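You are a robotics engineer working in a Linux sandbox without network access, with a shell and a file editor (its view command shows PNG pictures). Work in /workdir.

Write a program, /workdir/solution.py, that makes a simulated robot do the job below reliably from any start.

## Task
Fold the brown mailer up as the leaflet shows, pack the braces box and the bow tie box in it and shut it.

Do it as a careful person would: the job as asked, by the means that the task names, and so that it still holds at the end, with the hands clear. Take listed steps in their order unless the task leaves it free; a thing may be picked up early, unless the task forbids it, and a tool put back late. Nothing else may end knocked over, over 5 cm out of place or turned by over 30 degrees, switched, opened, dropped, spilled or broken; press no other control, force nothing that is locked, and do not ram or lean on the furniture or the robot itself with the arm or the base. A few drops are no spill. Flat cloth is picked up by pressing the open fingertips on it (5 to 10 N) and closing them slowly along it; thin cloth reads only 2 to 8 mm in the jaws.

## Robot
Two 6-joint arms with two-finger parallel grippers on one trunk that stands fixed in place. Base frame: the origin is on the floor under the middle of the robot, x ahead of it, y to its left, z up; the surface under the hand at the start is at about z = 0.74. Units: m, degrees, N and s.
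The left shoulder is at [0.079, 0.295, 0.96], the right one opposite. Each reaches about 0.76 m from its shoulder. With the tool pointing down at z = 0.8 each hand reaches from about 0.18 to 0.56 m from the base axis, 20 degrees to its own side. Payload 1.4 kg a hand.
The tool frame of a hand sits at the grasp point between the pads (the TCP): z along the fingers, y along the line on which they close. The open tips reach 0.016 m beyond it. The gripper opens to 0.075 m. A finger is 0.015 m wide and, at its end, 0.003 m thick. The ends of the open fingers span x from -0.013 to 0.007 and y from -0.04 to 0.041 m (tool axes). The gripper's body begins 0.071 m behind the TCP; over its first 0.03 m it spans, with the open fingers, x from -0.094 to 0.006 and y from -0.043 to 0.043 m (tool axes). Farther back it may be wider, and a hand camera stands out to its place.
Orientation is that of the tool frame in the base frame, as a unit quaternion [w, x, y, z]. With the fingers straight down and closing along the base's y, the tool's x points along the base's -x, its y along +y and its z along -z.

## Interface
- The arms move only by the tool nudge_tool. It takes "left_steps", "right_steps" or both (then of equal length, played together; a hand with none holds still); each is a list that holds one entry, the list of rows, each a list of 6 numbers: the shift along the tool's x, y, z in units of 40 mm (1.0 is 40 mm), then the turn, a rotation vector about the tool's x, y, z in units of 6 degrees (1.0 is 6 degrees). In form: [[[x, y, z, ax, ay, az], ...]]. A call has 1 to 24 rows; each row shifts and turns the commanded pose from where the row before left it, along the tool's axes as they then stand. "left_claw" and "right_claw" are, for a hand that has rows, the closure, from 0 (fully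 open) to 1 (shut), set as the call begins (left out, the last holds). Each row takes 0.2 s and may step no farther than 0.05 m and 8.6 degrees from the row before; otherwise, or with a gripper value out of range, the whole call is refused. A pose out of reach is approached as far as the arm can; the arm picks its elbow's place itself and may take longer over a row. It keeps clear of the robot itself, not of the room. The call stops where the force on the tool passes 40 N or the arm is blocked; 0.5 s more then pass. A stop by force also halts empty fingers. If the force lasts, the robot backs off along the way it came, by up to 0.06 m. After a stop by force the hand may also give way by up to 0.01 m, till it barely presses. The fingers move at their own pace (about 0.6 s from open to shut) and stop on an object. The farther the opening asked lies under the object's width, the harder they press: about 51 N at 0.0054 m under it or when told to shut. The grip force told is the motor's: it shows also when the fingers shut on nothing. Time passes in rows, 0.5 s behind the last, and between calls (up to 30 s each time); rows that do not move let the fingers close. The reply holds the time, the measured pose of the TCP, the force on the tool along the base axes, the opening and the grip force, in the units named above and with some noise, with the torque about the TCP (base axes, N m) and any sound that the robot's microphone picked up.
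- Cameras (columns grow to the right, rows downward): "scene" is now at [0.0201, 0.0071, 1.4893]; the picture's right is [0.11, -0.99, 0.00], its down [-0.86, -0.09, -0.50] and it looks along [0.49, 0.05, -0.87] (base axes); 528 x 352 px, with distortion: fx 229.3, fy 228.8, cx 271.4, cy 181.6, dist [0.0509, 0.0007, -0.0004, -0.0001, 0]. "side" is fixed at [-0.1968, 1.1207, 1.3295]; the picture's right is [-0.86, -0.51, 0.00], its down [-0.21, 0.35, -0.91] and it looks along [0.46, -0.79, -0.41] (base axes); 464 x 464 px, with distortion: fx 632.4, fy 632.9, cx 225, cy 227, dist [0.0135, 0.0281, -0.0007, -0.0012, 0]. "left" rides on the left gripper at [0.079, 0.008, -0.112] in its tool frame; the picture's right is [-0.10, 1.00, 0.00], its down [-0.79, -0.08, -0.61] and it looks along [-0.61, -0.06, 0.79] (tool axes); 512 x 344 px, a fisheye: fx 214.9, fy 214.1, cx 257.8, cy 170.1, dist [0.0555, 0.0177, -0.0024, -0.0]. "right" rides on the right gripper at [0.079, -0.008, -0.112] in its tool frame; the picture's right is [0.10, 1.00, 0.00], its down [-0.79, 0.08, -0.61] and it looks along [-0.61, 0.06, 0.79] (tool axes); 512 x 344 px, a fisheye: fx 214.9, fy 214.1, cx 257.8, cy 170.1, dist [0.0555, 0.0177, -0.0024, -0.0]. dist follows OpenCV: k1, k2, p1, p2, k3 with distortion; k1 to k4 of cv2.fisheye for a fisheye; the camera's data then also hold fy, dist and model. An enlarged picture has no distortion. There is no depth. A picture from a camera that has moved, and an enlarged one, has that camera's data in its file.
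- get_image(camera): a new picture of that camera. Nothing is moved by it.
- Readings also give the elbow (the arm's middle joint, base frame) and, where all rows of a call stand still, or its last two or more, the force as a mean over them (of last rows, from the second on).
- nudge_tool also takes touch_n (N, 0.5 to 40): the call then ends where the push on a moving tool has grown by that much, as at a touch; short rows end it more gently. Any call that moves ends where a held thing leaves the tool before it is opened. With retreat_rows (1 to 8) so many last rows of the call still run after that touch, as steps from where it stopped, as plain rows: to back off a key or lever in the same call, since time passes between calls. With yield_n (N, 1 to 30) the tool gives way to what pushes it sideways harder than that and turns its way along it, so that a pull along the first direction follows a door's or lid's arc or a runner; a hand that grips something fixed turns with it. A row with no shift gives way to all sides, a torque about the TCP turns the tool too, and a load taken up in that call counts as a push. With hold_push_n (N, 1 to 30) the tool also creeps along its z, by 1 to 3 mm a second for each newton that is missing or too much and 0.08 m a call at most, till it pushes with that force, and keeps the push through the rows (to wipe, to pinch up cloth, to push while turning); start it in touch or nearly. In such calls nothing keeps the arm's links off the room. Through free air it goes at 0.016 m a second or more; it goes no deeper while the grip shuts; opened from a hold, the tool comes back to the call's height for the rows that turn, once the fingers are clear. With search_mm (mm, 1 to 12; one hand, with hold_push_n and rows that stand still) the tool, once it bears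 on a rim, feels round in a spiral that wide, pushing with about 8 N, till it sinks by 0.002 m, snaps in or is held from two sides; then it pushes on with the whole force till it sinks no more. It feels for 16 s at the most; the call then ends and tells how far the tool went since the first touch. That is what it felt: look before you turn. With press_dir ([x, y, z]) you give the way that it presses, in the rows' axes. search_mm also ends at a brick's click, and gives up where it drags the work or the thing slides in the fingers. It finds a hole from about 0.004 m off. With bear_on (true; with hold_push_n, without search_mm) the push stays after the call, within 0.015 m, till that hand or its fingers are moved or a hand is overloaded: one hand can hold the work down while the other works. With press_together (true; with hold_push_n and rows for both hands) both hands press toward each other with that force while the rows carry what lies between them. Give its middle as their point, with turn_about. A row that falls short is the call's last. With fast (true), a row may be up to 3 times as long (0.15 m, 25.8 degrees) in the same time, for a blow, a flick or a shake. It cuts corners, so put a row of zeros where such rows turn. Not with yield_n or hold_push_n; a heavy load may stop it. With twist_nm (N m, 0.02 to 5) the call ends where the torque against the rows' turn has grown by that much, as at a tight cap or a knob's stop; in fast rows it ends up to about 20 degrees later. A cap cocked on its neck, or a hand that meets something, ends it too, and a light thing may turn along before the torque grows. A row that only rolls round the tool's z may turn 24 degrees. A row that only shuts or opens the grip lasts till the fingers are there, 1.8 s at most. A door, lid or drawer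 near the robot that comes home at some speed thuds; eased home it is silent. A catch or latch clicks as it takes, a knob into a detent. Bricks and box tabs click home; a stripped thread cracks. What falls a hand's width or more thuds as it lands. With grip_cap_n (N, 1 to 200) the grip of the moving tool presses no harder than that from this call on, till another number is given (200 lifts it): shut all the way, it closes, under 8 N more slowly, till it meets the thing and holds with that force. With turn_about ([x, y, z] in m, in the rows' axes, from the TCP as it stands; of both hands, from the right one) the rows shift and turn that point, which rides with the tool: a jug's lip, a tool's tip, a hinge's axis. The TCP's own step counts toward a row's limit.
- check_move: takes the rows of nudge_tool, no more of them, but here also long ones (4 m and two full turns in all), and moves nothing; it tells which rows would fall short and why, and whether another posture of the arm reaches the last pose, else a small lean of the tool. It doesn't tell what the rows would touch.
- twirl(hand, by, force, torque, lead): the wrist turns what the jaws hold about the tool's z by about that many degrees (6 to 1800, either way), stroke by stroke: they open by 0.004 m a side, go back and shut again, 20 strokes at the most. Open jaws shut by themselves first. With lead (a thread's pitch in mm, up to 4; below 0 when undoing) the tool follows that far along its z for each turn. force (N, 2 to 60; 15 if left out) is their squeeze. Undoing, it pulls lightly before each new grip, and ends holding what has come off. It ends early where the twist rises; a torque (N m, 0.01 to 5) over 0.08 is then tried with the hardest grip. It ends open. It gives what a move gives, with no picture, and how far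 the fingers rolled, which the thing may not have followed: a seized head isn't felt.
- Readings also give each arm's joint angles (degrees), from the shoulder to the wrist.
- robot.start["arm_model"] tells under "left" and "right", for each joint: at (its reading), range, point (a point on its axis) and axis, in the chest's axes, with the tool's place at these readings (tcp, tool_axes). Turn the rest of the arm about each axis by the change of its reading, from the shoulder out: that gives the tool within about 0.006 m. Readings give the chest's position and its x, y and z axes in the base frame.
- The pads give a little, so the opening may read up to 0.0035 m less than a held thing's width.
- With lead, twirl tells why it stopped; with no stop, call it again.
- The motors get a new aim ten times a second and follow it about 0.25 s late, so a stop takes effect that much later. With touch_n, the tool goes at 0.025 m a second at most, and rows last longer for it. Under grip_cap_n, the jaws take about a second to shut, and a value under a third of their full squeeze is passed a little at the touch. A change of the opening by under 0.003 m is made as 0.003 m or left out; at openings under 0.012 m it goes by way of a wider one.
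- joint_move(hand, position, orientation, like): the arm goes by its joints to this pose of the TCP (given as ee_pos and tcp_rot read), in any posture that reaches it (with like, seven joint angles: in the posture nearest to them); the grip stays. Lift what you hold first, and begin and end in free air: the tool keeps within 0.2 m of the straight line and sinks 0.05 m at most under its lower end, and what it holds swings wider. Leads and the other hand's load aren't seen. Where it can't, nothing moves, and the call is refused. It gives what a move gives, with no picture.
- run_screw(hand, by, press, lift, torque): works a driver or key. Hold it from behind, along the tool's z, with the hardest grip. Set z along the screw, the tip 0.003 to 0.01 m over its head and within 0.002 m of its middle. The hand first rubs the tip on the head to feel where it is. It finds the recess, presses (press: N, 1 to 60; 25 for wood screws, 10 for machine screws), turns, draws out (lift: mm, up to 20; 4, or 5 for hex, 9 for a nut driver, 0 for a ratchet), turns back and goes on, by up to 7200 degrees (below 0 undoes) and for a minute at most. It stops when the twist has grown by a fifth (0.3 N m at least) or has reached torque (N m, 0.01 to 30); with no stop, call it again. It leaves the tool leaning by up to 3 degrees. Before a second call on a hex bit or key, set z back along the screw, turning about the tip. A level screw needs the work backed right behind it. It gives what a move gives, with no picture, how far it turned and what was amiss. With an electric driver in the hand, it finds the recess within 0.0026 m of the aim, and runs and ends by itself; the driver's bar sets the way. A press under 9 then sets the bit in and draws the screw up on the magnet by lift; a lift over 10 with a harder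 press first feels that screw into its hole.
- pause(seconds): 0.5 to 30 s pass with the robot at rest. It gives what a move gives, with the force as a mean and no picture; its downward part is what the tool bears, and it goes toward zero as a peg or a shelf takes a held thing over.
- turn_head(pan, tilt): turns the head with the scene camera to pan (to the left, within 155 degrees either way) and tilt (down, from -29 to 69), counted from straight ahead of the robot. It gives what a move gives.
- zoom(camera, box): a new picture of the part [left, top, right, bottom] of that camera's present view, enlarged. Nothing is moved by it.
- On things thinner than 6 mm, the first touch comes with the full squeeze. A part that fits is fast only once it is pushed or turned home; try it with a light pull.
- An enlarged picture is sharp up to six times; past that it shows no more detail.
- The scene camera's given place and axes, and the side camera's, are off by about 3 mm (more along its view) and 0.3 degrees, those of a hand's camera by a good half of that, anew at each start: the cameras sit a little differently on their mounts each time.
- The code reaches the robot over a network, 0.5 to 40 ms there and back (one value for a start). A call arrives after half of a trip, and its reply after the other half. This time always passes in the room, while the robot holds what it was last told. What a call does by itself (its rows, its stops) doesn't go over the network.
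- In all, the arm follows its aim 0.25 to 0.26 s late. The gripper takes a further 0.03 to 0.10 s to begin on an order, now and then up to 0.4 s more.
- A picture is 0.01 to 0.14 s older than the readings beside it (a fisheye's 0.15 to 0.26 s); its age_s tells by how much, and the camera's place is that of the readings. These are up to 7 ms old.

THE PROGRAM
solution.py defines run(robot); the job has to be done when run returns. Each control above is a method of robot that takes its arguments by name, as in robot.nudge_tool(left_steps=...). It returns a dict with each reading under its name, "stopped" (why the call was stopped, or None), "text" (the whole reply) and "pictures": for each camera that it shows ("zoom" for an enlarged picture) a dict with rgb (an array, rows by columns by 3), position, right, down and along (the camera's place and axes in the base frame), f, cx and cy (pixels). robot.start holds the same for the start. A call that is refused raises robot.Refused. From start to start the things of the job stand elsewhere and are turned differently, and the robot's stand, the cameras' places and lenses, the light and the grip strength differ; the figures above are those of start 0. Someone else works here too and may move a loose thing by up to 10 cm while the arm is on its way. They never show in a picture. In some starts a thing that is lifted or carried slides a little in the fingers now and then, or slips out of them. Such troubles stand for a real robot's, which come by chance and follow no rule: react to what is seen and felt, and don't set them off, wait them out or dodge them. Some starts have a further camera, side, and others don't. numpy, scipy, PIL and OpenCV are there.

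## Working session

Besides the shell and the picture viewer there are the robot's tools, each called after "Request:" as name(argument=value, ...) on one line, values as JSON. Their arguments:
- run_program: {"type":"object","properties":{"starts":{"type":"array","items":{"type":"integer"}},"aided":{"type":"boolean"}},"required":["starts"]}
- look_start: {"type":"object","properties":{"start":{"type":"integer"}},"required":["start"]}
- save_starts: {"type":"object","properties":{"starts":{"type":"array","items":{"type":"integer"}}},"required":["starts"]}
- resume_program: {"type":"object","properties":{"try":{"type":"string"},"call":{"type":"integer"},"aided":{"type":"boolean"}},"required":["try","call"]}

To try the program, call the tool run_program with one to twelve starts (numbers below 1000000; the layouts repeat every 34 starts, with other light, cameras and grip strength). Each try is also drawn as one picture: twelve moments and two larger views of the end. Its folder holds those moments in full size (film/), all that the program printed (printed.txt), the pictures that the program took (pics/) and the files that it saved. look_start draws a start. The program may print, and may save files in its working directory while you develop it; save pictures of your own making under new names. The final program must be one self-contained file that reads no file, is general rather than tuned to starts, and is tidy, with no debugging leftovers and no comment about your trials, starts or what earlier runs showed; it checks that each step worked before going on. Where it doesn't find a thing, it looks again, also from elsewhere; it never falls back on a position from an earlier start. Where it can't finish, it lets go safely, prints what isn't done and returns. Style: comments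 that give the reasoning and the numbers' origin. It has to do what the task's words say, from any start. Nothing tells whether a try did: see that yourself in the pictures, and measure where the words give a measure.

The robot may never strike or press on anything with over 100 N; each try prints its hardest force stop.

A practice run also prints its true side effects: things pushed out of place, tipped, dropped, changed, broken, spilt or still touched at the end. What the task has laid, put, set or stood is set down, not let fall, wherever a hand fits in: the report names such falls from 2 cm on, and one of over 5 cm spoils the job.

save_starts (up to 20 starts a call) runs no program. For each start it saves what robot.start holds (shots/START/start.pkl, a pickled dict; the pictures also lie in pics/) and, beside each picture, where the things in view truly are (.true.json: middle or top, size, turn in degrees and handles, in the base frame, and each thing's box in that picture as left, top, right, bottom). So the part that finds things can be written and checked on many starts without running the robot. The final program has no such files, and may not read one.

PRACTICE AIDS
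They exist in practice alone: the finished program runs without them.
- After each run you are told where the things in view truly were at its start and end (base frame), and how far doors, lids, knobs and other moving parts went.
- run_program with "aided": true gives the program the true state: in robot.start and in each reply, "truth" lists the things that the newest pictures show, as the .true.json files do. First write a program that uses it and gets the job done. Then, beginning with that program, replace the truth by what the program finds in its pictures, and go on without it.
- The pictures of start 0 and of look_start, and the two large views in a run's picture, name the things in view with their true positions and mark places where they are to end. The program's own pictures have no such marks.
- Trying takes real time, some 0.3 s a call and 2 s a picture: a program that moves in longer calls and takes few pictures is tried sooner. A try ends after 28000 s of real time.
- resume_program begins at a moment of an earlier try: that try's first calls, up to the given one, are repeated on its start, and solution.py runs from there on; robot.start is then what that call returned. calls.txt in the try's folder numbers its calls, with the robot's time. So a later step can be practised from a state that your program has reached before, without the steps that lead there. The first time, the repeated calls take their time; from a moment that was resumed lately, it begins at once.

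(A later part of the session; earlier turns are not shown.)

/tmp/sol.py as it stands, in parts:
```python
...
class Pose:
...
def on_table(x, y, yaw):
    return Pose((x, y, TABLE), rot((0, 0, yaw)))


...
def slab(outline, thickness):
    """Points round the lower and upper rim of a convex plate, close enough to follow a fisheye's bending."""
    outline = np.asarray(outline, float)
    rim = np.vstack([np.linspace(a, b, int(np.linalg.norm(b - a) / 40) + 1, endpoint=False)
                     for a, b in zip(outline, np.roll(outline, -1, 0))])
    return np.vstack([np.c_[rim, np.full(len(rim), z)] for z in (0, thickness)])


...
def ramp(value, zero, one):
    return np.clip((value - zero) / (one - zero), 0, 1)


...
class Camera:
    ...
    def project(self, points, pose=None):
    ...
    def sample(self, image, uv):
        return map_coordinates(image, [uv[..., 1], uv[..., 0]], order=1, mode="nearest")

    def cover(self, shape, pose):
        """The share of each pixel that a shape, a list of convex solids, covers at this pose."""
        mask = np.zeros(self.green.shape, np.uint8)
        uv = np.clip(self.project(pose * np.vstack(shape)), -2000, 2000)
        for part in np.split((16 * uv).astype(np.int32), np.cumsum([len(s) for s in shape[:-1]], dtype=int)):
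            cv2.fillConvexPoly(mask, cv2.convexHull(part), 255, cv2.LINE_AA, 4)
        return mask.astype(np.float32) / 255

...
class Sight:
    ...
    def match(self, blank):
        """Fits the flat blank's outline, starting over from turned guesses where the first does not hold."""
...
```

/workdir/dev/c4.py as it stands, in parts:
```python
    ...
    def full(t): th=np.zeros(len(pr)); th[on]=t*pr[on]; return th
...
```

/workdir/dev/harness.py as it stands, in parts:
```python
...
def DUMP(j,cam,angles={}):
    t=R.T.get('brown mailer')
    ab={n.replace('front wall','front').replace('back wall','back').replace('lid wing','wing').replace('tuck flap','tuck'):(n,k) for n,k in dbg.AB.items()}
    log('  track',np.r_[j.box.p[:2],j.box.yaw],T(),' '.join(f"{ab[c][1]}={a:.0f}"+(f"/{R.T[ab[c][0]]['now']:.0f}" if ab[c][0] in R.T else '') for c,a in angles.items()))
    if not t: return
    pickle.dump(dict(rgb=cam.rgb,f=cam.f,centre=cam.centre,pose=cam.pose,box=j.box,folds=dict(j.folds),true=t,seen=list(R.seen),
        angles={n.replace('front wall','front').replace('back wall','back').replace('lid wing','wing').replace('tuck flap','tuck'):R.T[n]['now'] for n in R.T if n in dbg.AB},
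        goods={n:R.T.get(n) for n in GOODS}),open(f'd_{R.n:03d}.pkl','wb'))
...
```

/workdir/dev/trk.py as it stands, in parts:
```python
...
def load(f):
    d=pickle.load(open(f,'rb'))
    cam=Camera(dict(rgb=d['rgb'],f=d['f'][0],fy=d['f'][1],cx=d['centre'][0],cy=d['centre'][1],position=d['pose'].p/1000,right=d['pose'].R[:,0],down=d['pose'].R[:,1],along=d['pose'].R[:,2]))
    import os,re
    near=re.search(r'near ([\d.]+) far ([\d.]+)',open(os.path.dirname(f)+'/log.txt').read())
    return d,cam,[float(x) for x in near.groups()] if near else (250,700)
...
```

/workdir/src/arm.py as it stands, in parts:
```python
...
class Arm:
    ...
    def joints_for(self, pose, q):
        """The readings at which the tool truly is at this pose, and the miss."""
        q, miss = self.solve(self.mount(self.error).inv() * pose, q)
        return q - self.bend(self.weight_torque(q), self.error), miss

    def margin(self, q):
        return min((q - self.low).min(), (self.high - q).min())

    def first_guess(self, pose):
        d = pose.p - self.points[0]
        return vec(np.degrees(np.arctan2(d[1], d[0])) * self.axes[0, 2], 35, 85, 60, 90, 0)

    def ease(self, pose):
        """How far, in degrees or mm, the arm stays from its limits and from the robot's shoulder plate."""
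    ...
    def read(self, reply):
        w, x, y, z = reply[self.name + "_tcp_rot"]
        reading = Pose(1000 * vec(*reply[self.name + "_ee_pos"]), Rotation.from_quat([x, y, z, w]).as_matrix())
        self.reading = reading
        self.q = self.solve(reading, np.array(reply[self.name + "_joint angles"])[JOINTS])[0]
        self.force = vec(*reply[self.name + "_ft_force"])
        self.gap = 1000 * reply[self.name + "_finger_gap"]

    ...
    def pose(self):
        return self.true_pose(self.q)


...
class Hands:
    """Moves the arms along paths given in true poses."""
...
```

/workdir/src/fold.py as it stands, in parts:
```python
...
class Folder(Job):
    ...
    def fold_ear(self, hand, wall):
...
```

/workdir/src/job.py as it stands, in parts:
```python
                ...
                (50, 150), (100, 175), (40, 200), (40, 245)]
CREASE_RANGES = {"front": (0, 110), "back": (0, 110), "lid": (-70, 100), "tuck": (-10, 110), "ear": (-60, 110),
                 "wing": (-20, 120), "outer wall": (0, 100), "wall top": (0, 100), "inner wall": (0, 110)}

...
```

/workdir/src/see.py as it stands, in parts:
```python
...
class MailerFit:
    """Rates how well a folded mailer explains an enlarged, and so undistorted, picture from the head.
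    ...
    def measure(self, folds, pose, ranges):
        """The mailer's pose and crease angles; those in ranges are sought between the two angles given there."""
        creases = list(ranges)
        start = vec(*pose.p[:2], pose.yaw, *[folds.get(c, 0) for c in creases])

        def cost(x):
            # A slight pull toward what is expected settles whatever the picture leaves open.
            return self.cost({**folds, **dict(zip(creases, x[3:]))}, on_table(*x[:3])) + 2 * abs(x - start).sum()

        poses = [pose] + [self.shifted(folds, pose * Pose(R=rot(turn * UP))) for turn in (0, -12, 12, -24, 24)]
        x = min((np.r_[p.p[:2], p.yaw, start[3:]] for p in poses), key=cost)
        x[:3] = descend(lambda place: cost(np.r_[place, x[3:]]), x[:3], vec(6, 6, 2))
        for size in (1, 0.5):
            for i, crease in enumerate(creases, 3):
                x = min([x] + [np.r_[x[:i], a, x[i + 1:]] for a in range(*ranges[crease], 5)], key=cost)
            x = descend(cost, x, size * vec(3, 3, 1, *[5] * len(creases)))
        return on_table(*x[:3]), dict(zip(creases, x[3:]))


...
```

```bash
cd /workdir; echo "--- 4"; sed -n '/== pack2/,$p' runs/088_start4/log.txt | cut -c1-150; grep '>>' runs/088_start4/log.txt | grep force | cut -c1-150; echo "--- 7"; grep -E -B3 -A3 'TROUBLE' runs/088_start7/log.txt | cut -c1-130,250-420;  sed -n '/== pack2/,$p' runs/088_start7/log.txt | cut -c1-150
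```

```text
--- 4
== pack2 call 588 t 958
  hold [ 90.8 -23.   59.3] [-1.   1.4 24.1]
  over [377,8,0 y-90 t0] B=89 lid=47 tuck=85 rw=94 lw=93 F=90 [2.4 2.4 2.3]
   51 [376,8,0 y-90 t0] B=91 lid=49 tuck=94 rw=94 lw=93 F=90 [1.6 1.  2.7] 58 [2.4 2.  1.6]
   51 [376,8,0 y-90 t0] B=91 lid=50 tuck=112 rw=94 lw=93 F=90 [-4.3 -3.5  2.6] 44 [4.6 2.1 1.6]
   57 [376,8,0 y-90 t0] B=91 lid=57 tuck=115 rw=94 lw=93 F=90 [0.3 2.1 4.6] 44 [3.9 2.4 3.4]
   64 [376,8,0 y-90 t0] B=91 lid=66 tuck=116 rw=94 lw=93 F=90 [-1.8 -0.6  4.3] 44 [3.2 2.7 5.5]
   71 [376,8,0 y-90 t0] B=91 lid=74 tuck=116 rw=94 lw=93 F=90 [-1.3  0.7  4.2] 44 [2.1 2.4 6.3]
   76 [376,8,0 y-90 t0] B=90 lid=75 tuck=108 rw=94 lw=93 F=90 [-3.8 -3.9  4.1] 50 [-3.3  0.5  3.1]
   80 [376,8,0 y-90 t0] B=90 lid=75 tuck=100 rw=94 lw=93 F=90 [-2.5 -3.7  2.2] 56 [-9.  -1.9  1.4]
   84 [376,8,0 y-90 t0] B=90 lid=75 tuck=101 rw=94 lw=93 F=90 [ 0.1 -2.7  2. ] 70 [-14.   -4.4   0. ]
  end [370,7,0 y-91 t0] B=91 lid=81 tuck=97 rw=94 lw=93 F=89
  track [377.8   8.2 -90.3] [370,7,0 y-91 t0]  lid=87/81
== close call 610 t 996
   >> 407 stopped in row 1 (left hand): the force on the tool passed its limit a []
--- 7
  track [386.3 -20.5 -88.8] [393,-22,1 y-89 t0]  rt=27/29
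== cock call 179 t 197
   >> 183 stopped in row 5 (right hand): the force on the tool passed its limit  []
  TROUBLE stopped in row 5 (right hand): the force on the tool passed its limit at 40 N (the readings are from after the stop); th
  track [386.6 -19.9 -88.9] [393,-22,1 y-89 t0]  F=-2/0
   ~~ 195 nudge_tool [1. 4. 0.] 0.0 bend:96/achieve:86/bring:121/pinch_side:59
  pinched 2.0 [395,-16,1 y-89 t0] ro=2 rt=30 ri=2 lo=0 lt=1 li=-0
--
  hold [14.3 17.7 -6.6] [ 0.1  1.5 24.9]
   ~~ 294 nudge_tool [ 7. -3.  0.] 0.0 bend:96/achieve:87/fold_front:153
   >> 294 stopped in row 8 (left hand): the force on the tool passed its limit a []
  TROUBLE stopped in row 8 (left hand): the force on the tool passed its limit at 40 N (the readings are from after the stop); the
   ~~ 302 nudge_tool [-38. -23.   0.] -2.0 bend:96/achieve:90/clear_hands:73
   ~~ 303 nudge_tool [-13. -11.   0.] -1.0 bend:96/achieve:90/clear_hands:73
  track [400.8 -32.5 -92. ] [403,-35,0 y-92 t0]  F=62/75 lfe=-0/1 rfe=-2/-1
== pack2 call 608 t 970
  hold [ 90.4 -27.4  59. ] [ 0.3 -0.7 23.2]
  over [386,2,0 y-88 t0] B=89 lid=46 tuck=86 rw=93 lw=95 F=90 [3.4 2.1 1.7]
   51 [386,2,0 y-88 t0] B=91 lid=49 tuck=93 rw=93 lw=95 F=90 [-2.4 -1.5  3.2] 58 [3.7 1.8 0.7]
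   51 [386,2,0 y-89 t0] B=91 lid=48 tuck=118 rw=93 lw=95 F=90 [-1.2  0.   2.8] 44 [2.  1.9 0.8]
   57 [386,2,0 y-89 t0] B=91 lid=55 tuck=121 rw=93 lw=95 F=90 [1.3 1.8 2.4] 44 [1.3 1.4 2.8]
   64 [386,2,0 y-89 t0] B=91 lid=63 tuck=121 rw=93 lw=95 F=90 [0.7 0.9 3.7] 45 [0.6 2.3 3.5]
   71 [386,2,0 y-89 t0] B=91 lid=70 tuck=121 rw=93 lw=95 F=90 [0.3 0.3 2.8] 45 [0.7 2.3 3.6]
   76 [386,2,0 y-88 t0] B=91 lid=71 tuck=110 rw=93 lw=95 F=90 [-2.5 -2.8  3.6] 50 [-3.1  1.3  1.3]
   80 [386,2,0 y-88 t0] B=91 lid=73 tuck=102 rw=93 lw=95 F=90 [-1.6 -2.9  1.6] 56 [-6.2 -1.6 -0.4]
   84 [386,2,0 y-89 t0] B=91 lid=77 tuck=100 rw=93 lw=95 F=90 [-0.1 -2.2  2.2] 70 [-9.8 -4.7 -0.3]
  end [382,1,0 y-89 t0] B=91 lid=76 tuck=100 rw=93 lw=95 F=89
  track [376.6   4.1 -88.4] [382,1,0 y-89 t0]  lid=77/76
  hold [ 90.7 -26.8  58.8] [ 0.7  0.7 24.9]
  over [382,1,0 y-89 t0] B=91 lid=76 tuck=100 rw=93 lw=95 F=89 [ 2.4  1.2 -0.5]
   51 [382,1,0 y-89 t0] B=91 lid=76 tuck=100 rw=93 lw=95 F=89 [-2.8 -1.6  0.1] 58 [4.8 3.2 3.1]
   51 [382,1,0 y-89 t0] B=91 lid=76 tuck=100 rw=93 lw=95 F=89 [-3.1 -3.3  0.6] 44 [1.7 1.  2.6]
   57 [382,1,0 y-89 t0] B=91 lid=76 tuck=100 rw=93 lw=95 F=89 [3.1 2.  0.2] 44 [1.1 1.1 5. ]
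   64 [382,1,0 y-89 t0] B=91 lid=83 tuck=96 rw=93 lw=95 F=89 [ 0.1 -2.  -0.1] 44 [1.  2.5 6.3]
   71 [382,1,0 y-89 t0] B=91 lid=89 tuck=90 rw=93 lw=95 F=89 [ 1.7  1.5 -0.8] 44 [-0.2  2.6  5.5]
   76 [382,1,0 y-89 t0] B=91 lid=87 tuck=93 rw=93 lw=95 F=89 [-1.9 -1.6  0.4] 48 [-3.1 -3.6  2.4]
   80 [382,1,0 y-89 t0] B=91 lid=76 tuck=100 rw=93 lw=95 F=89 [-1.6 -2.5  1.4] 55 [-3.5 -3.2  0.9]
   84 [382,1,0 y-89 t0] B=91 lid=78 tuck=100 rw=93 lw=95 F=89 [-1.1 -1.8  0.4] 70 [-9.  -2.4 -0.8]
  end [381,1,0 y-89 t0] B=91 lid=90 tuck=89 rw=93 lw=95 F=89
  track [375.2   3.1 -88.6] [381,1,0 y-89 t0]  lid=91/90
== close call 651 t 1038
```

```bash
cd /workdir; for s in 0 1 2 4 5 6 7 8 10 11; do echo "[$s] $(sed -n '/== back/,/== front/p' runs/088_start$s/log.txt | grep -E 'hold|bent' | head -2 | tr '\n' ' ' | sed 's/  */ /g' | cut -c1-170) $(sed -n '/== back/,/== front/p' runs/088_start$s/log.txt | grep -oE 'track.*F=[0-9]+/[0-9]+' | head -1| sed 's/  */ /g')"; done; for s in 0 2 4 5 6 7 8 11; do echo "[$s] $(sed -n '/== ear_right_back/,/== side_left/p' runs/088_start$s/log.txt | grep -E 'pressed|==' | awk '{ if ($1=="==") printf "| "; else printf "%s:%s:%s ", $2,$3,$NF}')"; done
```

```text
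[0]  hold [15.1 16.1 -8. ] [ 1.4 1.2 25.3] bent [ 64.7 -21.3 23.6] [-9.2 5.3 25.8] [445,5,0 y-90 t0] F=147 lfe=-22 rfe=-28  track [444.8 4.3 -89.9] [445,5,0 y-90 t0] F=84/87
[1]  hold [15.7 17.2 -7. ] [-1.1 -1.1 25.7] bent [ 66.5 -32.6 17.3] [-12.2 7.8 30.3] [440,-3,0 y-93 t0] F=140 lfe=-4 rfe=-11  track [442.9 7.3 -90.9] [440,-3,0 y-93 t0] F=81/83
[2]  hold [15.7 16.5 -8.4] [-0.3 0.6 24.3] bent [ 64.9 -23.9 22.2] [-9.5 5.9 28.4] [444,9,0 y-90 t0] F=146 lfe=-18 rfe=-26  track [442.7 4. -90.6] [444,9,0 y-90 t0] F=85/87
[4]  hold [15. 16.1 -7.2] [-0.9 -1. 24.4] bent [ 65.1 -20.5 22.8] [-9.7 5.6 27.2] [435,1,0 y-91 t0] F=146 lfe=-20 rfe=-28  track [441.6 2.3 -90.6] [436,1,0 y-91 t0] F=85/87
[5]  hold [15.6 16.8 -7.2] [ 0.7 1.6 24.7] bent [ 64.9 -26.6 22.3] [-12.6 6. 27.4] [440,6,0 y-90 t0] F=142 lfe=-8 rfe=-16  track [443.2 3.1 -90.6] [440,6,0 y-90 t0] F=82/84
[6]  hold [13.9 15.9 -7.2] [ 1.5 1.7 23.6] bent [ 64. -28. 23.] [-11.3 5.9 29.9] [445,6,0 y-90 t0] F=142 lfe=-7 rfe=-16  track [443.2 3.9 -90.2] [446,6,0 y-90 t0] F=81/84
[7]  hold [14.3 17.7 -6.6] [ 0.1 1.5 24.9] hold [15.4 17. -7.1] [ 1.5 1. 24.1]  track [400.8 -32.5 -92. ] [403,-35,0 y-92 t0] F=62/75
[8]  hold [14.7 15.4 -8.3] [ 1.5 2. 25.1] bent [ 64.4 -24. 22.6] [-8.9 5.2 26.6] [440,7,0 y-90 t0] F=146 lfe=-20 rfe=-28  track [443.4 4.6 -90.6] [441,7,0 y-90 t0] F=85/87
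[10]  hold [17. 18.2 -6.8] [-4. -1.3 25.8] bent [ 65.9 -26.2 20.1] [-11.6 6.1 25.9] [432,3,0 y-93 t0] F=141 lfe=-6 rfe=-14  track [447.8 6.5 -92.3] [432,3,0 y-93 t0] F=82/84
[11]  hold [14.4 15. -8.4] [ 1. 0.9 23.8] bent [ 64. -27.1 21.4] [-10.2 5.6 28.7] [447,8,0 y-90 t0] F=144 lfe=-13 rfe=-21  track [444.1 5.1 -90.2] [448,8,0 y-90 t0] F=82/86
[0] | 4:9.7:0 10:9.7:0 16:9.4:2 | | 
[2] | 4:10.1:0 10:10.0:0 16:9.9:0 22:9.8:0 14:9.8:0 14:13.6:0 4:9.0:0 10:9.0:0 16:9.1:2 | 4:9.8:0 10:9.7:0 16:10.1:0 22:9.3:2 | 
[4] | 4:9.6:0 10:9.6:0 16:9.6:2 | 4:11.1:0 10:11.1:0 16:11.1:0 22:11.1:0 14:10.7:0 14:13.7:0 4:9.2:0 10:9.2:2 | 
[5] | 4:9.5:2 | 4:13.4:0 10:13.4:0 16:13.4:0 22:13.2:0 14:13.2:0 14:12.9:0 4:8.7:0 10:8.7:0 16:8.7:0 22:8.7:0 14:8.7:0 14:13.7:2 | 
[6] | 4:10.0:0 10:10.0:0 16:10.0:0 22:8.9:2 | 4:8.9:0 10:8.9:0 16:8.9:2 | 
[7] | 4:12.9:0 10:12.9:0 16:12.9:0 22:12.9:0 14:12.5:0 14:14.2:0 4:8.6:0 10:8.6:0 16:8.6:0 22:8.6:0 14:8.6:0 14:13.5:2 | | 
[8] | 4:14.0:0 10:14.0:0 16:14.4:0 22:14.4:0 14:14.4:0 14:13.7:2 | 4:13.7:0 10:13.7:0 16:13.7:0 22:13.7:0 14:13.7:0 14:14.4:0 | 
[11] | 4:9.9:0 10:9.9:0 16:9.9:0 22:9.3:2 | 4:13.1:0 10:12.9:0 16:13.1:0 22:13.5:0 14:13.1:0 14:15.6:0 4:8.9:0 10:8.9:0 16:8.9:2 | 
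```

```bash
cd /workdir; cat > dev/e2.py <<'E'
import sys,pickle,builtins; sys.path[:0]=['/workdir/src','/workdir/dev']
from pack import *
np.set_printoptions(precision=0,suppress=True,linewidth=200)
for k in 'log T A snap handsnap DUMP'.split(): setattr(builtins,k,lambda *a,**k:'')
for st in (10,0,2,4,5,6,7,8,11):
  n,j=pickle.load(open(f'runs/088_start{st}/ck_ear_left_back.pkl','rb'))
  out=[]
  def jump(s,hand,pose):
    a=s.arms[hand]; q,miss=a.joints_for(pose,a.first_guess(pose)); a.aim=pose; a.q=a.aim_q=q; out.append(('J',q,a.ease(pose),a.margin(q)))
  def move(s,paths,*a,gaps={},**k):
    for h,p in paths.items():
        a=s.arms[h]
        for w in (p if isinstance(p,list) else [p]):
            w=w[0] if isinstance(w,tuple) else w; q,miss=a.joints_for(w,a.aim_q); a.aim=w; a.q=a.aim_q=q; out.append(('m',q,a.ease(w),a.margin(q)))
    return {'stopped':None}
  Hands.jump=jump; Hands.move=move; Hands.call=lambda *a,**k:None
  j.fold_ear('right','back')
  print(st,j.box.p,j.arms['right'].error[:6],j.arms['right'].error[12:18])
  for o in (out if st==10 else out[:3]): print('  ',o[0],o[1],round(o[2],1),round(o[3],1))
print(j.arms['right'].low,j.arms['right'].high)
E
python3 dev/e2.py
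```

```text
10 [374.   4. 740.] [ 1. -0. -1. -6.  2.  1.] [-10.   0.  -3.   0.  -1.   0.]
   J [  2.  66.  51.  90.  39. -46.] -2.1 -2.1
   m [  3.  80.  37.  90.  38. -44.] -1.5 -1.5
   m [  4.  79.  40.  86.  38. -43.] 1.8 1.8
   m [  8.  78.  41.  82.  37. -38.] 6.4 6.4
   m [  7.  73.  51.  78.  37. -39.] 10.2 10.3
   m [  6.  70.  58.  75.  37. -40.] 13.3 13.3
   m [  6.  63.  72.  63.  36. -32.] 25.1 25.1
   m [  5.  57.  85.  49.  35. -20.] 32.7 32.7
   m [ 5. 51. 97. 34. 34. -8.] 32.2 32.2
   m [  5.  47. 108.  18.  35.   6.] 32.7 32.7
   m [  6.  44. 117.   3.  37.  20.] 34.5 34.5
   m [  8.  43. 125. -12.  40.  33.] 37.6 37.6
   m [ 10.  42. 131. -25.  44.  45.] 42.0 42.0
   m [ 12.  43. 135. -36.  49.  57.] 40.3 40.3
   m [ 14.  44. 135. -40.  53.  63.] 39.6 39.6
   m [ 11.  42. 132. -28.  46.  49.] 43.2 43.2
   m [  8.  43. 123.  -8.  39.  30.] 36.8 36.8
   m [  6.  46. 110.  15.  35.   9.] 33.0 33.0
   m [  6.  46. 110.  15.  35.   9.] 33.0 33.0
   m [  1.  42. 109.  26.  34.   1.] 32.0 32.0
   m [  1.  35. 108.  35.  34.   2.] 32.0 32.0
   J [-30.  -5. 101.  71.  89.   1.] 17.3 17.3
0 [373.   5. 740.] [ 0.  0. -0.  2.  2.  1.] [ 6.  3. -4.  0. -1.  0.]
   J [  3.  60.  61.  77.  39. -47.] 10.6 10.6
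   m [  4.  72.  51.  74.  39. -45.] 13.7 13.7
   m [  5.  72.  53.  71.  38. -44.] 16.5 16.5
2 [375.   7. 740.] [ 0.  0. -0.  1.  3.  1.] [-1.  0. -5.  0. -1.  0.]
   J [  4.  63.  56.  80.  38. -47.] 7.7 7.7
   m [  5.  76.  44.  78.  38. -45.] 9.8 9.8
   m [  6.  75.  46.  75.  37. -44.] 12.8 12.8
4 [373.   6. 740.] [-0.  1. -0. -2. -0.  0.] [-0.  1. -2.  0. -2. -0.]
   J [  4.  64.  56.  83.  41. -46.] 5.3 5.3
   m [  5.  77.  43.  81.  40. -44.] 7.1 7.1
   m [  6.  76.  45.  78.  40. -43.] 10.1 10.1
5 [373.   4. 740.] [ 0.  1. -0. -0.  2.  1.] [ 2.  2. -3.  0. -1.  0.]
   J [  3.  62.  59.  80.  39. -46.] 8.1 8.1
   m [  4.  74.  47.  77.  38. -45.] 10.6 10.6
   m [  5.  74.  50.  75.  38. -43.] 13.5 13.5
6 [374.   6. 740.] [-0.  1. -1.  2.  0. -0.] [ 3.  0. -5.  0. -2. -0.]
   J [  4.  61.  58.  78.  40. -45.] 10.0 10.0
   m [  5.  74.  47.  75.  40. -43.] 12.5 12.5
   m [  6.  73.  50.  73.  40. -42.] 15.4 15.4
7 [372.   6. 740.] [ 0.  0. -0.  0.  1. -0.] [-4.  2. -4. -0. -1.  0.]
   J [  3.  64.  55.  81.  40. -45.] 6.6 6.6
   m [  4.  76.  43.  79.  39. -44.] 8.6 8.6
   m [  5.  76.  46.  76.  39. -42.] 11.6 11.6
8 [372.   5. 740.] [-1.  1. -1.  1. -2.  2.] [ 3. -3. -5. -0. -2. -0.]
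   J [  5.  61.  59.  79.  42. -47.] 9.3 9.3
   m [  6.  74.  48.  76.  42. -46.] 12.1 12.1
   m [  7.  73.  51.  73.  41. -44.] 15.0 15.0
11 [371.   5. 740.] [-1. -0. -0.  3. -2. -3.] [ 6.  0. -6. -0. -1. -0.]
   J [  5.  59.  62.  76.  42. -42.] 12.4 12.4
   m [  6.  71.  53.  72.  42. -41.] 15.9 15.9
   m [  7.  71.  55.  69.  41. -39.] 18.7 18.7
[-148.  -88.    2.  -88.    2. -118.] [173. 118. 175.  88. 178. 118.]
```

```bash
cd /workdir; cat > dev/ts.py <<'E'
import re,sys,glob,numpy as np,collections
np.set_printoptions(precision=1,suppress=True,linewidth=220)
E=collections.defaultdict(list); P=collections.defaultdict(list)
for f in sorted(sum([glob.glob(f'/workdir/runs/{r}_start*/log.txt') for r in sys.argv[1:]],[])):
    L=open(f).read().split('\n'); rows=[]; pend=[]; on=False
    for l in L:
        if l.startswith('=='):
            n=l.split()[1]; rows+=[(n,*p) for p in pend if on]; pend=[]; on=on or n=='recal'
        m=re.match(r'  track \[(.*?)\] \[(-?\d+),(-?\d+),\S+ y(-?\d+)',l)
        if m: pend.append((np.array(m[1].split(),float)-[float(m[i]) for i in (2,3,4)],re.findall(r'(\w+)=(-?\d+)/(-?\d+)',l)))
    if not rows: continue
    base=np.median([r[1] for r in rows if r[0] in('cock','start_front','start_back')],0)
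    for n,d,a in rows:
        P[n].append(d-base)
        for k,x,t in a: E[n,k].append((int(x),int(t)))
for n in P:
    p=np.array(P[n]); print(f'{n:16}',p.mean(0),p.std(0),' | '.join(f"{k}: "+' '.join(f'{x-t:+d}' for x,t in v)+f' (t {min(t for _,t in v)}..{max(t for _,t in v)})' for (m,k),v in E.items() if m==n))
E
python3 dev/ts.py 088
```

```text
cock             [-0.3  0.1  0.1] [0.4 0.5 0.2] rt: -5 -1 -2 -5 +0 -3 +0 -1 -2 -2 (t 28..30)
start_front      [-0. -0.  0.] [0.3 0.4 0.2] F: -5 -1 +0 -3 +0 -2 +0 +0 -2 -2 -2 (t 0..25)
start_back       [ 0.2  0.2 -0. ] [0.3 0.4 0.3] B: +4 +0 +1 +3 -1 +1 -1 -1 +2 +3 (t 25..26) | rt: -8 -1 -1 -6 +1 -4 +0 +1 -3 -3 (t 28..30)
back             [-0.1  0.4 -0. ] [0.7 0.6 0.4] B: +3 +2 +4 +3 +2 -3 +1 +4 +2 +4 (t 92..92) | lid: -5 -1 -5 -5 -1 +4 -1 -5 -2 -5 (t 1..1) | lbe: +0 +0 -1 +1 +0 +0 +0 +0 +1 +0 (t -26..-25) | rbe: +2 +0 -2 +1 +1 +2 +0 -1 +2 +1 (t -28..-26)
front            [1.  0.  0.1] [1.2 0.6 0.3] F: -3 -2 -4 -2 -2 -2 -3 -3 -2 -13 -3 -2 (t 75..87) | lfe: +1 +0 -2 +1 +1 +1 +2 +1 +0 -1 +2 +0 (t -9..1) | rfe: +0 +0 -1 +2 +1 +2 +2 +0 +1 -1 +0 +2 (t -14..-1)
ear_left_front   [0.4 0.1 0.2] [0.4 0.7 0.3] lfe: -3 -1 +0 +3 +0 +1 +0 +0 -1 (t 85..89) | F: -4 -1 -3 -2 -1 -2 -2 -3 -2 (t 75..79)
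ear_right_front  [0.7 0.1 0.2] [0.4 0.6 0.3] rfe: +0 +0 +1 +2 +0 +2 +1 +0 +0 (t 86..90) | F: -4 -1 -4 -1 -2 -3 -2 -3 -3 (t 84..88)
ear_left_back    [0.5 0.2 0. ] [1.  0.5 0.3] lbe: -2 +2 -1 +1 +1 +1 +2 +1 +0 (t 80..84) | B: +2 +3 +2 +2 -3 +1 +3 +0 +3 (t 77..80)
ear_right_back   [-0.2  0.1 -0.1] [0.6 0.3 0.3] rbe: +0 +0 +3 +1 +3 +2 +2 +1 (t 81..84) | B: +3 +3 +2 -2 +1 +3 +0 +4 (t 92..92)
side_right       [2.  0.8 0.7] [0.8 0.5 0.4] 
side_left        [ 4.   0.5 -0.1] [1.1 0.6 0.4] 
wing_right       [ 1.5  0.1 -0.1] [0.9 0.4 0.4] rw: -1 +0 +3 +4 +9 +3 +26 +1 (t 93..94) | lid: -9 -9 -5 +0 -5 -8 -4 -9 (t -2..0)
wing_left        [ 1.3  0.2 -0.2] [0.8 0.7 0.4] lw: +0 +1 +4 +2 +3 +3 +2 +27 (t 92..95) | lid: -9 -9 -5 +0 -5 -8 -4 -9 (t -1..-1)
tuck             [1.7 0.6 0.3] [1.  0.4 0.3] tuck: +24 +24 +21 +22 +18 +28 +21 +22 (t 85..87) | lid: -1 +3 +6 +9 +8 -1 +5 +0 (t -46..-43) | lw: +19 +18 +20 +18 +22 +21 +19 +21 (t 92..95) | rw: +13 +17 +18 +18 +18 +15 +20 +14 (t 93..94)
pack1            [2.7 0.6 0.4] [1.2 0.3 0.4] 
pack2            [2.  0.5 0.3] [1.1 0.3 0.5] 
close            [2.1 0.4 0.1] [0.9 0.4 0.3] lid: -5 +0 -3 +6 +0 -4 +1 +1 -5 (t 76..91)
```

```bash
cd /workdir; python3 - <<'E'
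s=open('src/see.py').read()
s=s.replace('''        start = vec(*pose.p[:2], pose.yaw, *[folds.get(c, 0) for c in creases])

        def cost(x):
            # A slight pull toward what is expected settles whatever the picture leaves open.
            return self.cost({**folds, **dict(zip(creases, x[3:]))}, on_table(*x[:3])) + 2 * abs(x - start).sum()
''','''        start = vec(*pose.p[:2], pose.yaw, *[folds.get(c, 0) for c in creases])

        def angles(x):
            return {crease: np.clip(a, *ranges[crease]) for crease, a in zip(creases, x[3:])}

        def cost(x):
            # A slight pull toward what is expected settles whatever the picture leaves open.
            return self.cost({**folds, **angles(x)}, on_table(*x[:3])) + 2 * abs(x - start).sum()
''').replace('return on_table(*x[:3]), dict(zip(creases, x[3:]))','return on_table(*x[:3]), angles(x)')
open('src/see.py','w').write(s)
s=open('src/job.py').read()
s=s.replace('"lid": (-70, 100), "tuck": (-10, 110)','"lid": (-70, 92), "tuck": (-10, 87)').replace('"wing": (-20, 120)','"wing": (-20, 94)')
open('src/job.py','w').write(s)
E
cat > dev/te.py <<'E'
import re,sys,glob,collections,os
from multiprocessing import Pool
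sys.path[:0]=['/workdir/dev','/workdir/src']
from trk import load
from job import *
np.set_printoptions(precision=1,suppress=True,linewidth=220)
CR={'side_right':[],'side_left':[],'wing_right':['right wing','lid'],'wing_left':['left wing','lid'],'tuck':['tuck','lid','left wing','right wing'],'pack1':[],'pack2':[],'close':['lid']}
def one(a):
    f,n,base=a; d,cam,near=load(f); t=d['true']; A=d['angles']; F=dict(d['folds']); F.update(front=90,back=89)
    F['lid']=0 if n[:4] in('side','wing') else -45 if n!='close' else 90
    for k,v in (('left wing',93),('right wing',93),('tuck',86)):
        if k in F: F[k]=v
    T=vec(1000*t['centre'][0],1000*t['centre'][1],t['yaw'])
    R={c:next(r for name,r in CREASE_RANGES.items() if c.endswith(name)) for c in CR[n]}
    p,an=MailerFit(cam,*near).measure(F,on_table(*(T+base+(4,-3,1))),R)
    return n,np.r_[p.p[:2],p.yaw]-T-base,{k:(a,A.get(k,np.nan)) for k,a in an.items()},f
jobs=[]
for f in sorted(sum([glob.glob(f'/workdir/runs/{r}_start*/log.txt') for r in sys.argv[1:]],[])):
    D=os.path.dirname(f); ck=re.findall(r'== (\w+) call (\d+)',open(f).read()); L=[]
    for g in sorted(glob.glob(D+'/d_*.pkl')):
        k=int(g[-7:-4]); n=next((n for n,c in ck if int(c)>=k),None); L.append((g,n,k==int(dict(ck).get(n,0))))
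    b=[]
    for g,n,_ in L:
        if n in('cock','start_front','start_back'):
            d=load(g)[0]; t=d['true']; b.append(np.r_[d['box'].p[:2],d['box'].yaw]-(1000*t['centre'][0],1000*t['centre'][1],t['yaw']))
    jobs+=[(g,n,np.median(b,0)) for g,n,last in L if n in os.environ.get('N',' '.join(CR)).split() and (last or n=='close')]
with Pool(2) as P: O=P.map(one,jobs)
for n in CR:
    o=[x for x in O if x[0]==n]
    if o: p=np.array([x[1] for x in o]); print(f'{n:11}',p.mean(0),p.std(0),' | '.join(k+': '+' '.join(f'{x[2][k][0]:.0f}'+(f'/{x[2][k][1]:.0f}' if k=='lid' else '') for x in o) for k in CR[n]))
E
time python3 dev/te.py 086 088
```

```text
side_right  [0.5 0.2 0.2] [0.5 0.7 0.3] 
side_left   [-0.7  0.2 -0.1] [0.6 0.7 0.3] 
wing_right  [-0.5  0.  -0. ] [1.2 0.5 0.3] right wing: 94 94 94 94 94 94 94 94 94 94 94 | lid: -1/-2 -1/-2 -1/-1 -2/-1 -3/-1 -0/-2 0/-0 -1/-1 -0/-1 -1/-1 -2/-1
wing_left   [-0.9 -0.  -0.2] [0.8 0.7 0.5] left wing: 94 94 94 94 94 94 94 94 94 94 93 | lid: -1/-1 -1/-1 -1/-1 -2/-1 -2/-1 -0/-1 -0/-1 -2/-1 -1/-1 -0/-1 -2/-1
tuck        [-0.4  0.  -0.2] [0.5 0.8 0.4] tuck: 87 87 87 87 87 87 87 87 87 87 87 | lid: -25/-45 -25/-45 -24/-44 -26/-44 -21/-43 -24/-46 -25/-43 -23/-45 -23/-45 -26/-45 -26/-46 | left wing: 94 94 94 94 94 94 94 94 94 94 94 | right wing: 94 94 94 94 94 94 94 94 94 94 94
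pack1       [-1.4  0.3 -0. ] [0.8 0.6 0.4] 
pack2       [-1.2  0.3  0. ] [0.5 0.6 0.3] 
close       [-1.9  0.4  0.4] [1.2 0.5 0.6] lid: 92/91 91/46 92/91 92/90 92/90 92/90 86/81 92/90 90/90 81/76 92/90 92/91
real	0m33.286s
user	1m0.444s
sys	0m0.680s
```

```bash
cd /workdir; cat > dev/trk6.py <<'E'
from trk import *
ims=[]
for f in sys.argv[1:]:
    d,cam,near=load('runs/'+f); v=MailerFit(cam,*near); p=d['box']
    uv=cam.project(p*(0,30,70))[0]*2; sl=np.s_[max(0,int(uv[1])-210):int(uv[1])+170,int(uv[0])-200:int(uv[0])+200]
    raw=cv2.resize((255*(cam.rgb[:,:,::-1]/255.)**0.7).astype(np.uint8),None,fx=2,fy=2,interpolation=cv2.INTER_CUBIC)
    b=cv2.resize(np.uint8(255*v.busy),None,fx=2,fy=2)[...,None].repeat(3,2)
    ims.append(np.vstack([cv2.resize(x[sl],(400,380)) for x in (raw,b)]))
cv2.imwrite('v/m.png',np.hstack(ims))
E
for s in 4 7; do grep -E '== (tuck|close)' runs/088_start$s/log.txt; ls runs/088_start$s | grep '^d_' | tail -5 | tr '\n' ' '; done; t4=$(grep '== tuck' runs/088_start4/log.txt | awk '{print $4}'); python3 dev/trk6.py 088_start4/d_$t4.pkl 088_start4/d_610.pkl 088_start7/d_651.pkl 086_start3/d_595.pkl
```

```text
== tuck call 557 t 903
== close call 610 t 996
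d_538.pkl d_557.pkl d_573.pkl d_588.pkl d_610.pkl == tuck call 577 t 914
== close call 651 t 1038
d_577.pkl d_593.pkl d_608.pkl d_630.pkl d_651.pkl 
```

View /workdir/v/m.png

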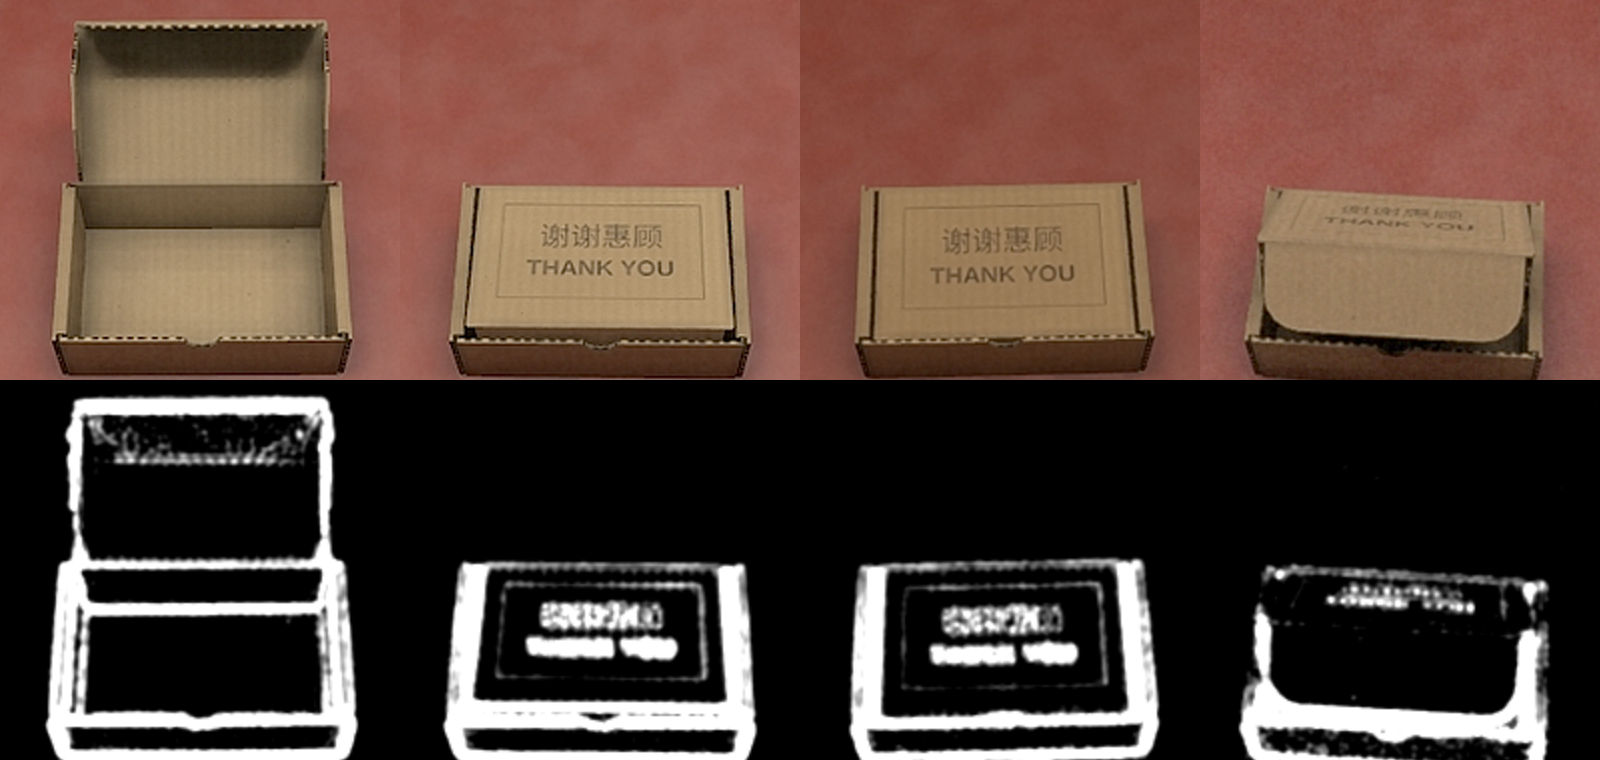

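```bash
cd /workdir; cat > dev/te2.py <<'E'
import re,sys,glob,collections,os
sys.path[:0]=['/workdir/dev','/workdir/src']
from trk import load
from job import *
np.set_printoptions(precision=0,suppress=True,linewidth=220)
L=[35,41,46,52,58,64,70,73,76,79,82,85,88,91]; print(' '*28,np.array(L,float))
for f in sorted(sum([glob.glob(f'/workdir/runs/{r}_start*/d_*.pkl') for r in sys.argv[1:]],[])):
    d=pickle.load(open(f,'rb')) if (pickle:=__import__('pickle')) else 0
    if d['angles'].get('lid',0)<30: continue
    d,cam,near=load(f); F=dict(d['folds']); F.update({'front':90,'back':89,'left wing':93,'right wing':93,'tuck':90,'lid':90})
    F.update({f"{h} {n}":90 for h in HANDS for n in ("outer wall","wall top","inner wall")})
    v=MailerFit(cam,*near); p,_=v.measure(F,d['box'],{})
    c=np.array([v.cost({**F,'lid':a,'tuck':np.interp(a,(75,90),(101,91)) if a>60 else 86},p) for a in L])
    print(f[14:],round(d['angles']['lid']),c-c.min())
E
python3 dev/te2.py 086 087 088
```

```text
                             [35. 41. 46. 52. 58. 64. 70. 73. 76. 79. 82. 85. 88. 91.]
086_start19/d_618.pkl 91 [ 915.  954.  789.  703. 1509.  607.  670.  661.  592.  458.  366.  297.  223.    0.]
086_start3/d_595.pkl 46 [1844. 1371.  846.  279. 3087. 1897. 1742. 1525. 1250.  962.  667.  198.    0.   82.]
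086_start9/d_595.pkl 91 [ 638.  655.  669.  525. 1063.  548.  645.  603.  466.  399.  321.  258.   53.    0.]
087_start3/d_594.pkl 91 [ 737.  726.  509.  477. 1071.  393.  550.  521.  466.  443.  341.  247.  156.    0.]
088_start0/d_545.pkl 90 [457. 469. 343. 281. 684. 283. 448. 411. 364. 346.  73. 152. 108.   0.]
088_start11/d_582.pkl 90 [684. 661. 591. 468. 950. 539. 438. 411. 366. 327. 407. 234.  52.   0.]
088_start2/d_561.pkl 90 [1042. 1028.  788.  742. 1521.  651.  730.  640.  558.  502.  445.  328.  218.    0.]
088_start4/d_610.pkl 81 [2033. 2039. 1490. 1183. 2477. 1875. 1746. 1615. 1427. 1164.  838.  156.    0.  346.]
088_start5/d_583.pkl 90 [ 847.  786.  777.  508. 1237.  603.  511.  582.  440.  381.  311.  239.  142.    0.]
088_start6/d_575.pkl 90 [ 790.  883.  783.  687. 1299.  581.  737.  679.  505.  454.  389.  315.  131.    0.]
088_start7/d_630.pkl 76 [2579. 2231. 1052. 2020. 3168. 2664. 2156. 1801. 1337.  524.    0.  366. 1152. 1784.]
088_start7/d_651.pkl 90 [681. 677. 611. 467. 938. 338. 481. 447. 372. 354. 290. 210. 131.   0.]
088_start8/d_584.pkl 91 [1114. 1054.  866.  691. 1670.  614.  661.  647.  582.  492.  376.  349.  213.    0.]
```

```bash
cd /workdir; cat > dev/te3.py <<'E'
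import re,sys,glob,collections,os,pickle
sys.path[:0]=['/workdir/dev','/workdir/src']
from trk import load
from job import *
np.set_printoptions(precision=1,suppress=True,linewidth=220)
ims=[]
for f in sorted(sum([glob.glob(f'/workdir/runs/{r}_start*/d_*.pkl') for r in sys.argv[1:]],[])):
    d=pickle.load(open(f,'rb'))
    if d['angles'].get('lid',0)<30: continue
    d,cam,near=load(f); p=d['box']
    x,y=np.meshgrid(np.r_[-75:-67,68:76],np.arange(-70,70.))
    uv=cam.project(p*np.c_[x.ravel(),y.ravel(),np.full(x.size,64)])
    g=cam.sample(cam.green,uv).reshape(x.shape); card=cam.sample(cam.looks_like['mailer'],uv).reshape(x.shape)
    r=g/np.median(g[40:100],0)
    lit=ramp(r,0.7,0.9)*card
    print(f[14:],round(d['angles']['lid']),lit.sum(0).reshape(2,-1).mean(1),(ramp(r,0.7,0.9)[:70].sum(0)).reshape(2,-1).mean(1),r[5:35:2,:8].mean(1).round(1))
E
python3 dev/te3.py 086 087 088
```

```text
086_start19/d_618.pkl 91 [112.  111.1] [59.3 57.9] [0.3 0.3 0.8 0.9 0.9 0.9 1.  1.  1.  1.  1.  1.  1.  1.  1. ]
086_start3/d_595.pkl 46 [100.2  98.8] [53.4 51.9] [0.6 0.2 0.2 0.2 0.2 0.4 0.8 1.  1.  1.  1.  1.  1.  1.  1. ]
086_start9/d_595.pkl 91 [110.8 111.1] [59.9 60.1] [0.4 0.7 0.8 0.8 0.9 0.9 1.  1.  1.  1.  1.  1.  1.  1.  1. ]
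087_start3/d_594.pkl 91 [111.5 111.2] [60.  59.8] [0.3 0.5 0.9 0.9 0.9 0.9 1.  1.  1.  1.  1.  1.  1.  1.  1. ]
088_start0/d_545.pkl 90 [114.2 114. ] [61.5 62.2] [0.4 0.9 0.8 0.9 0.9 1.  1.  1.  1.  1.  1.  1.  1.  1.  1. ]
088_start11/d_582.pkl 90 [113.3 113. ] [60.9 60.5] [0.4 0.7 0.9 0.9 0.9 0.9 1.  1.  1.  1.  1.  1.  1.  1.  1. ]
088_start2/d_561.pkl 90 [111.7 110.8] [59.2 57.6] [0.3 0.3 0.8 0.8 0.9 0.9 0.9 1.  1.  1.  1.  1.  1.  1.  1. ]
088_start4/d_610.pkl 81 [103.1 102.7] [49.9 50.2] [0.3 0.3 0.7 0.6 0.3 0.3 0.3 0.5 0.9 1.  1.  1.  1.  1.  1. ]
088_start5/d_583.pkl 90 [111.3 110.9] [59.3 57.8] [0.3 0.4 0.7 0.9 0.9 1.  1.  1.  1.  1.  1.  1.  1.  1.  1. ]
088_start6/d_575.pkl 90 [111.8 111.3] [60.5 60. ] [0.3 0.6 0.8 0.9 0.9 0.9 1.  1.  1.  1.  1.  1.  1.  1.  1. ]
088_start7/d_630.pkl 76 [96.7 96.3] [43.2 43.2] [0.3 0.3 0.7 0.6 0.3 0.3 0.3 0.4 0.4 0.4 0.5 0.8 0.9 1.  1. ]
088_start7/d_651.pkl 90 [112.8 112. ] [59.  58.5] [0.3 0.3 0.7 0.9 0.9 0.9 0.9 1.  1.  1.  1.  1.  1.  1.  1. ]
088_start8/d_584.pkl 91 [112.5 111.8] [60.8 59.4] [0.2 0.8 0.8 0.9 0.9 0.9 1.  1.  1.  1.  1.  1.  1.  1.  1. ]
```

```bash
cd /workdir; cat > dev/te4.py <<'E'
import re,sys,glob,collections,os,pickle
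sys.path[:0]=['/workdir/dev','/workdir/src']
from trk import load
from job import *
np.set_printoptions(precision=2,suppress=True,linewidth=220)
ims=[]
for f in sorted(sum([glob.glob(f'/workdir/runs/{r}_start*/log.txt') for r in sys.argv[1:]],[])):
    ck=dict(re.findall(r'== (\w+) call (\d+)',open(f).read())); o=[]
    if 'pack2' not in ck: continue
    for n,z in (('tuck',3),('pack1',3),('pack2',21)):
        d,cam,near=load(os.path.dirname(f)+f'/d_{ck[n]}.pkl'); p=d['box']
        m=cam.cover([slab([(80,50),(-80,50),(-80,-50),(80,-50)],0)],p*Pose((0,0,64)))
        per=m.sum()/16000*((cam.pose.p[2]-804)/(cam.pose.p[2]-740-z-18))**2
        o.append([np.vdot(m,cam.looks_like[g])/per/np.prod(GOODS[g][:2]) for g in GOODS])
        if n!='tuck' and len(ims)<8:
            u,v=cam.project(p*(0,0,40))[0].astype(int); ims.append(np.vstack([cv2.resize(x[v-70:v+70,u-100:u+100],(200,140)) for x in (cam.rgb[:,:,::-1],np.uint8(255*np.stack([cam.looks_like['bow tie box'],cam.looks_like['braces box'],cam.looks_like['braces box']],-1)))]))
    print(f[14:26],*np.array(o))
cv2.imwrite('v/m.png',np.hstack(ims))
E
python3 dev/te4.py 086 088
```

```text
086_start19/ [0. 0.] [0.83 0.  ] [0.1  0.84]
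086_start3/l [0. 0.] [0.91 0.  ] [0.11 0.81]
086_start9/l [0. 0.] [0.89 0.  ] [0.18 0.8 ]
088_start0/l [0. 0.] [1. 0.] [0.13 0.85]
088_start11/ [0. 0.] [0.98 0.  ] [0.13 0.82]
088_start2/l [0. 0.] [0.93 0.  ] [0.14 0.84]
088_start4/l [0. 0.] [0.91 0.  ] [0.12 0.81]
088_start5/l [0. 0.] [0.96 0.  ] [0.14 0.81]
088_start6/l [0. 0.] [0.87 0.  ] [0.11 0.81]
088_start7/l [0. 0.] [0.9 0. ] [0.11 0.77]
088_start8/l [0. 0.] [0.93 0.  ] [0.2  0.89]
```

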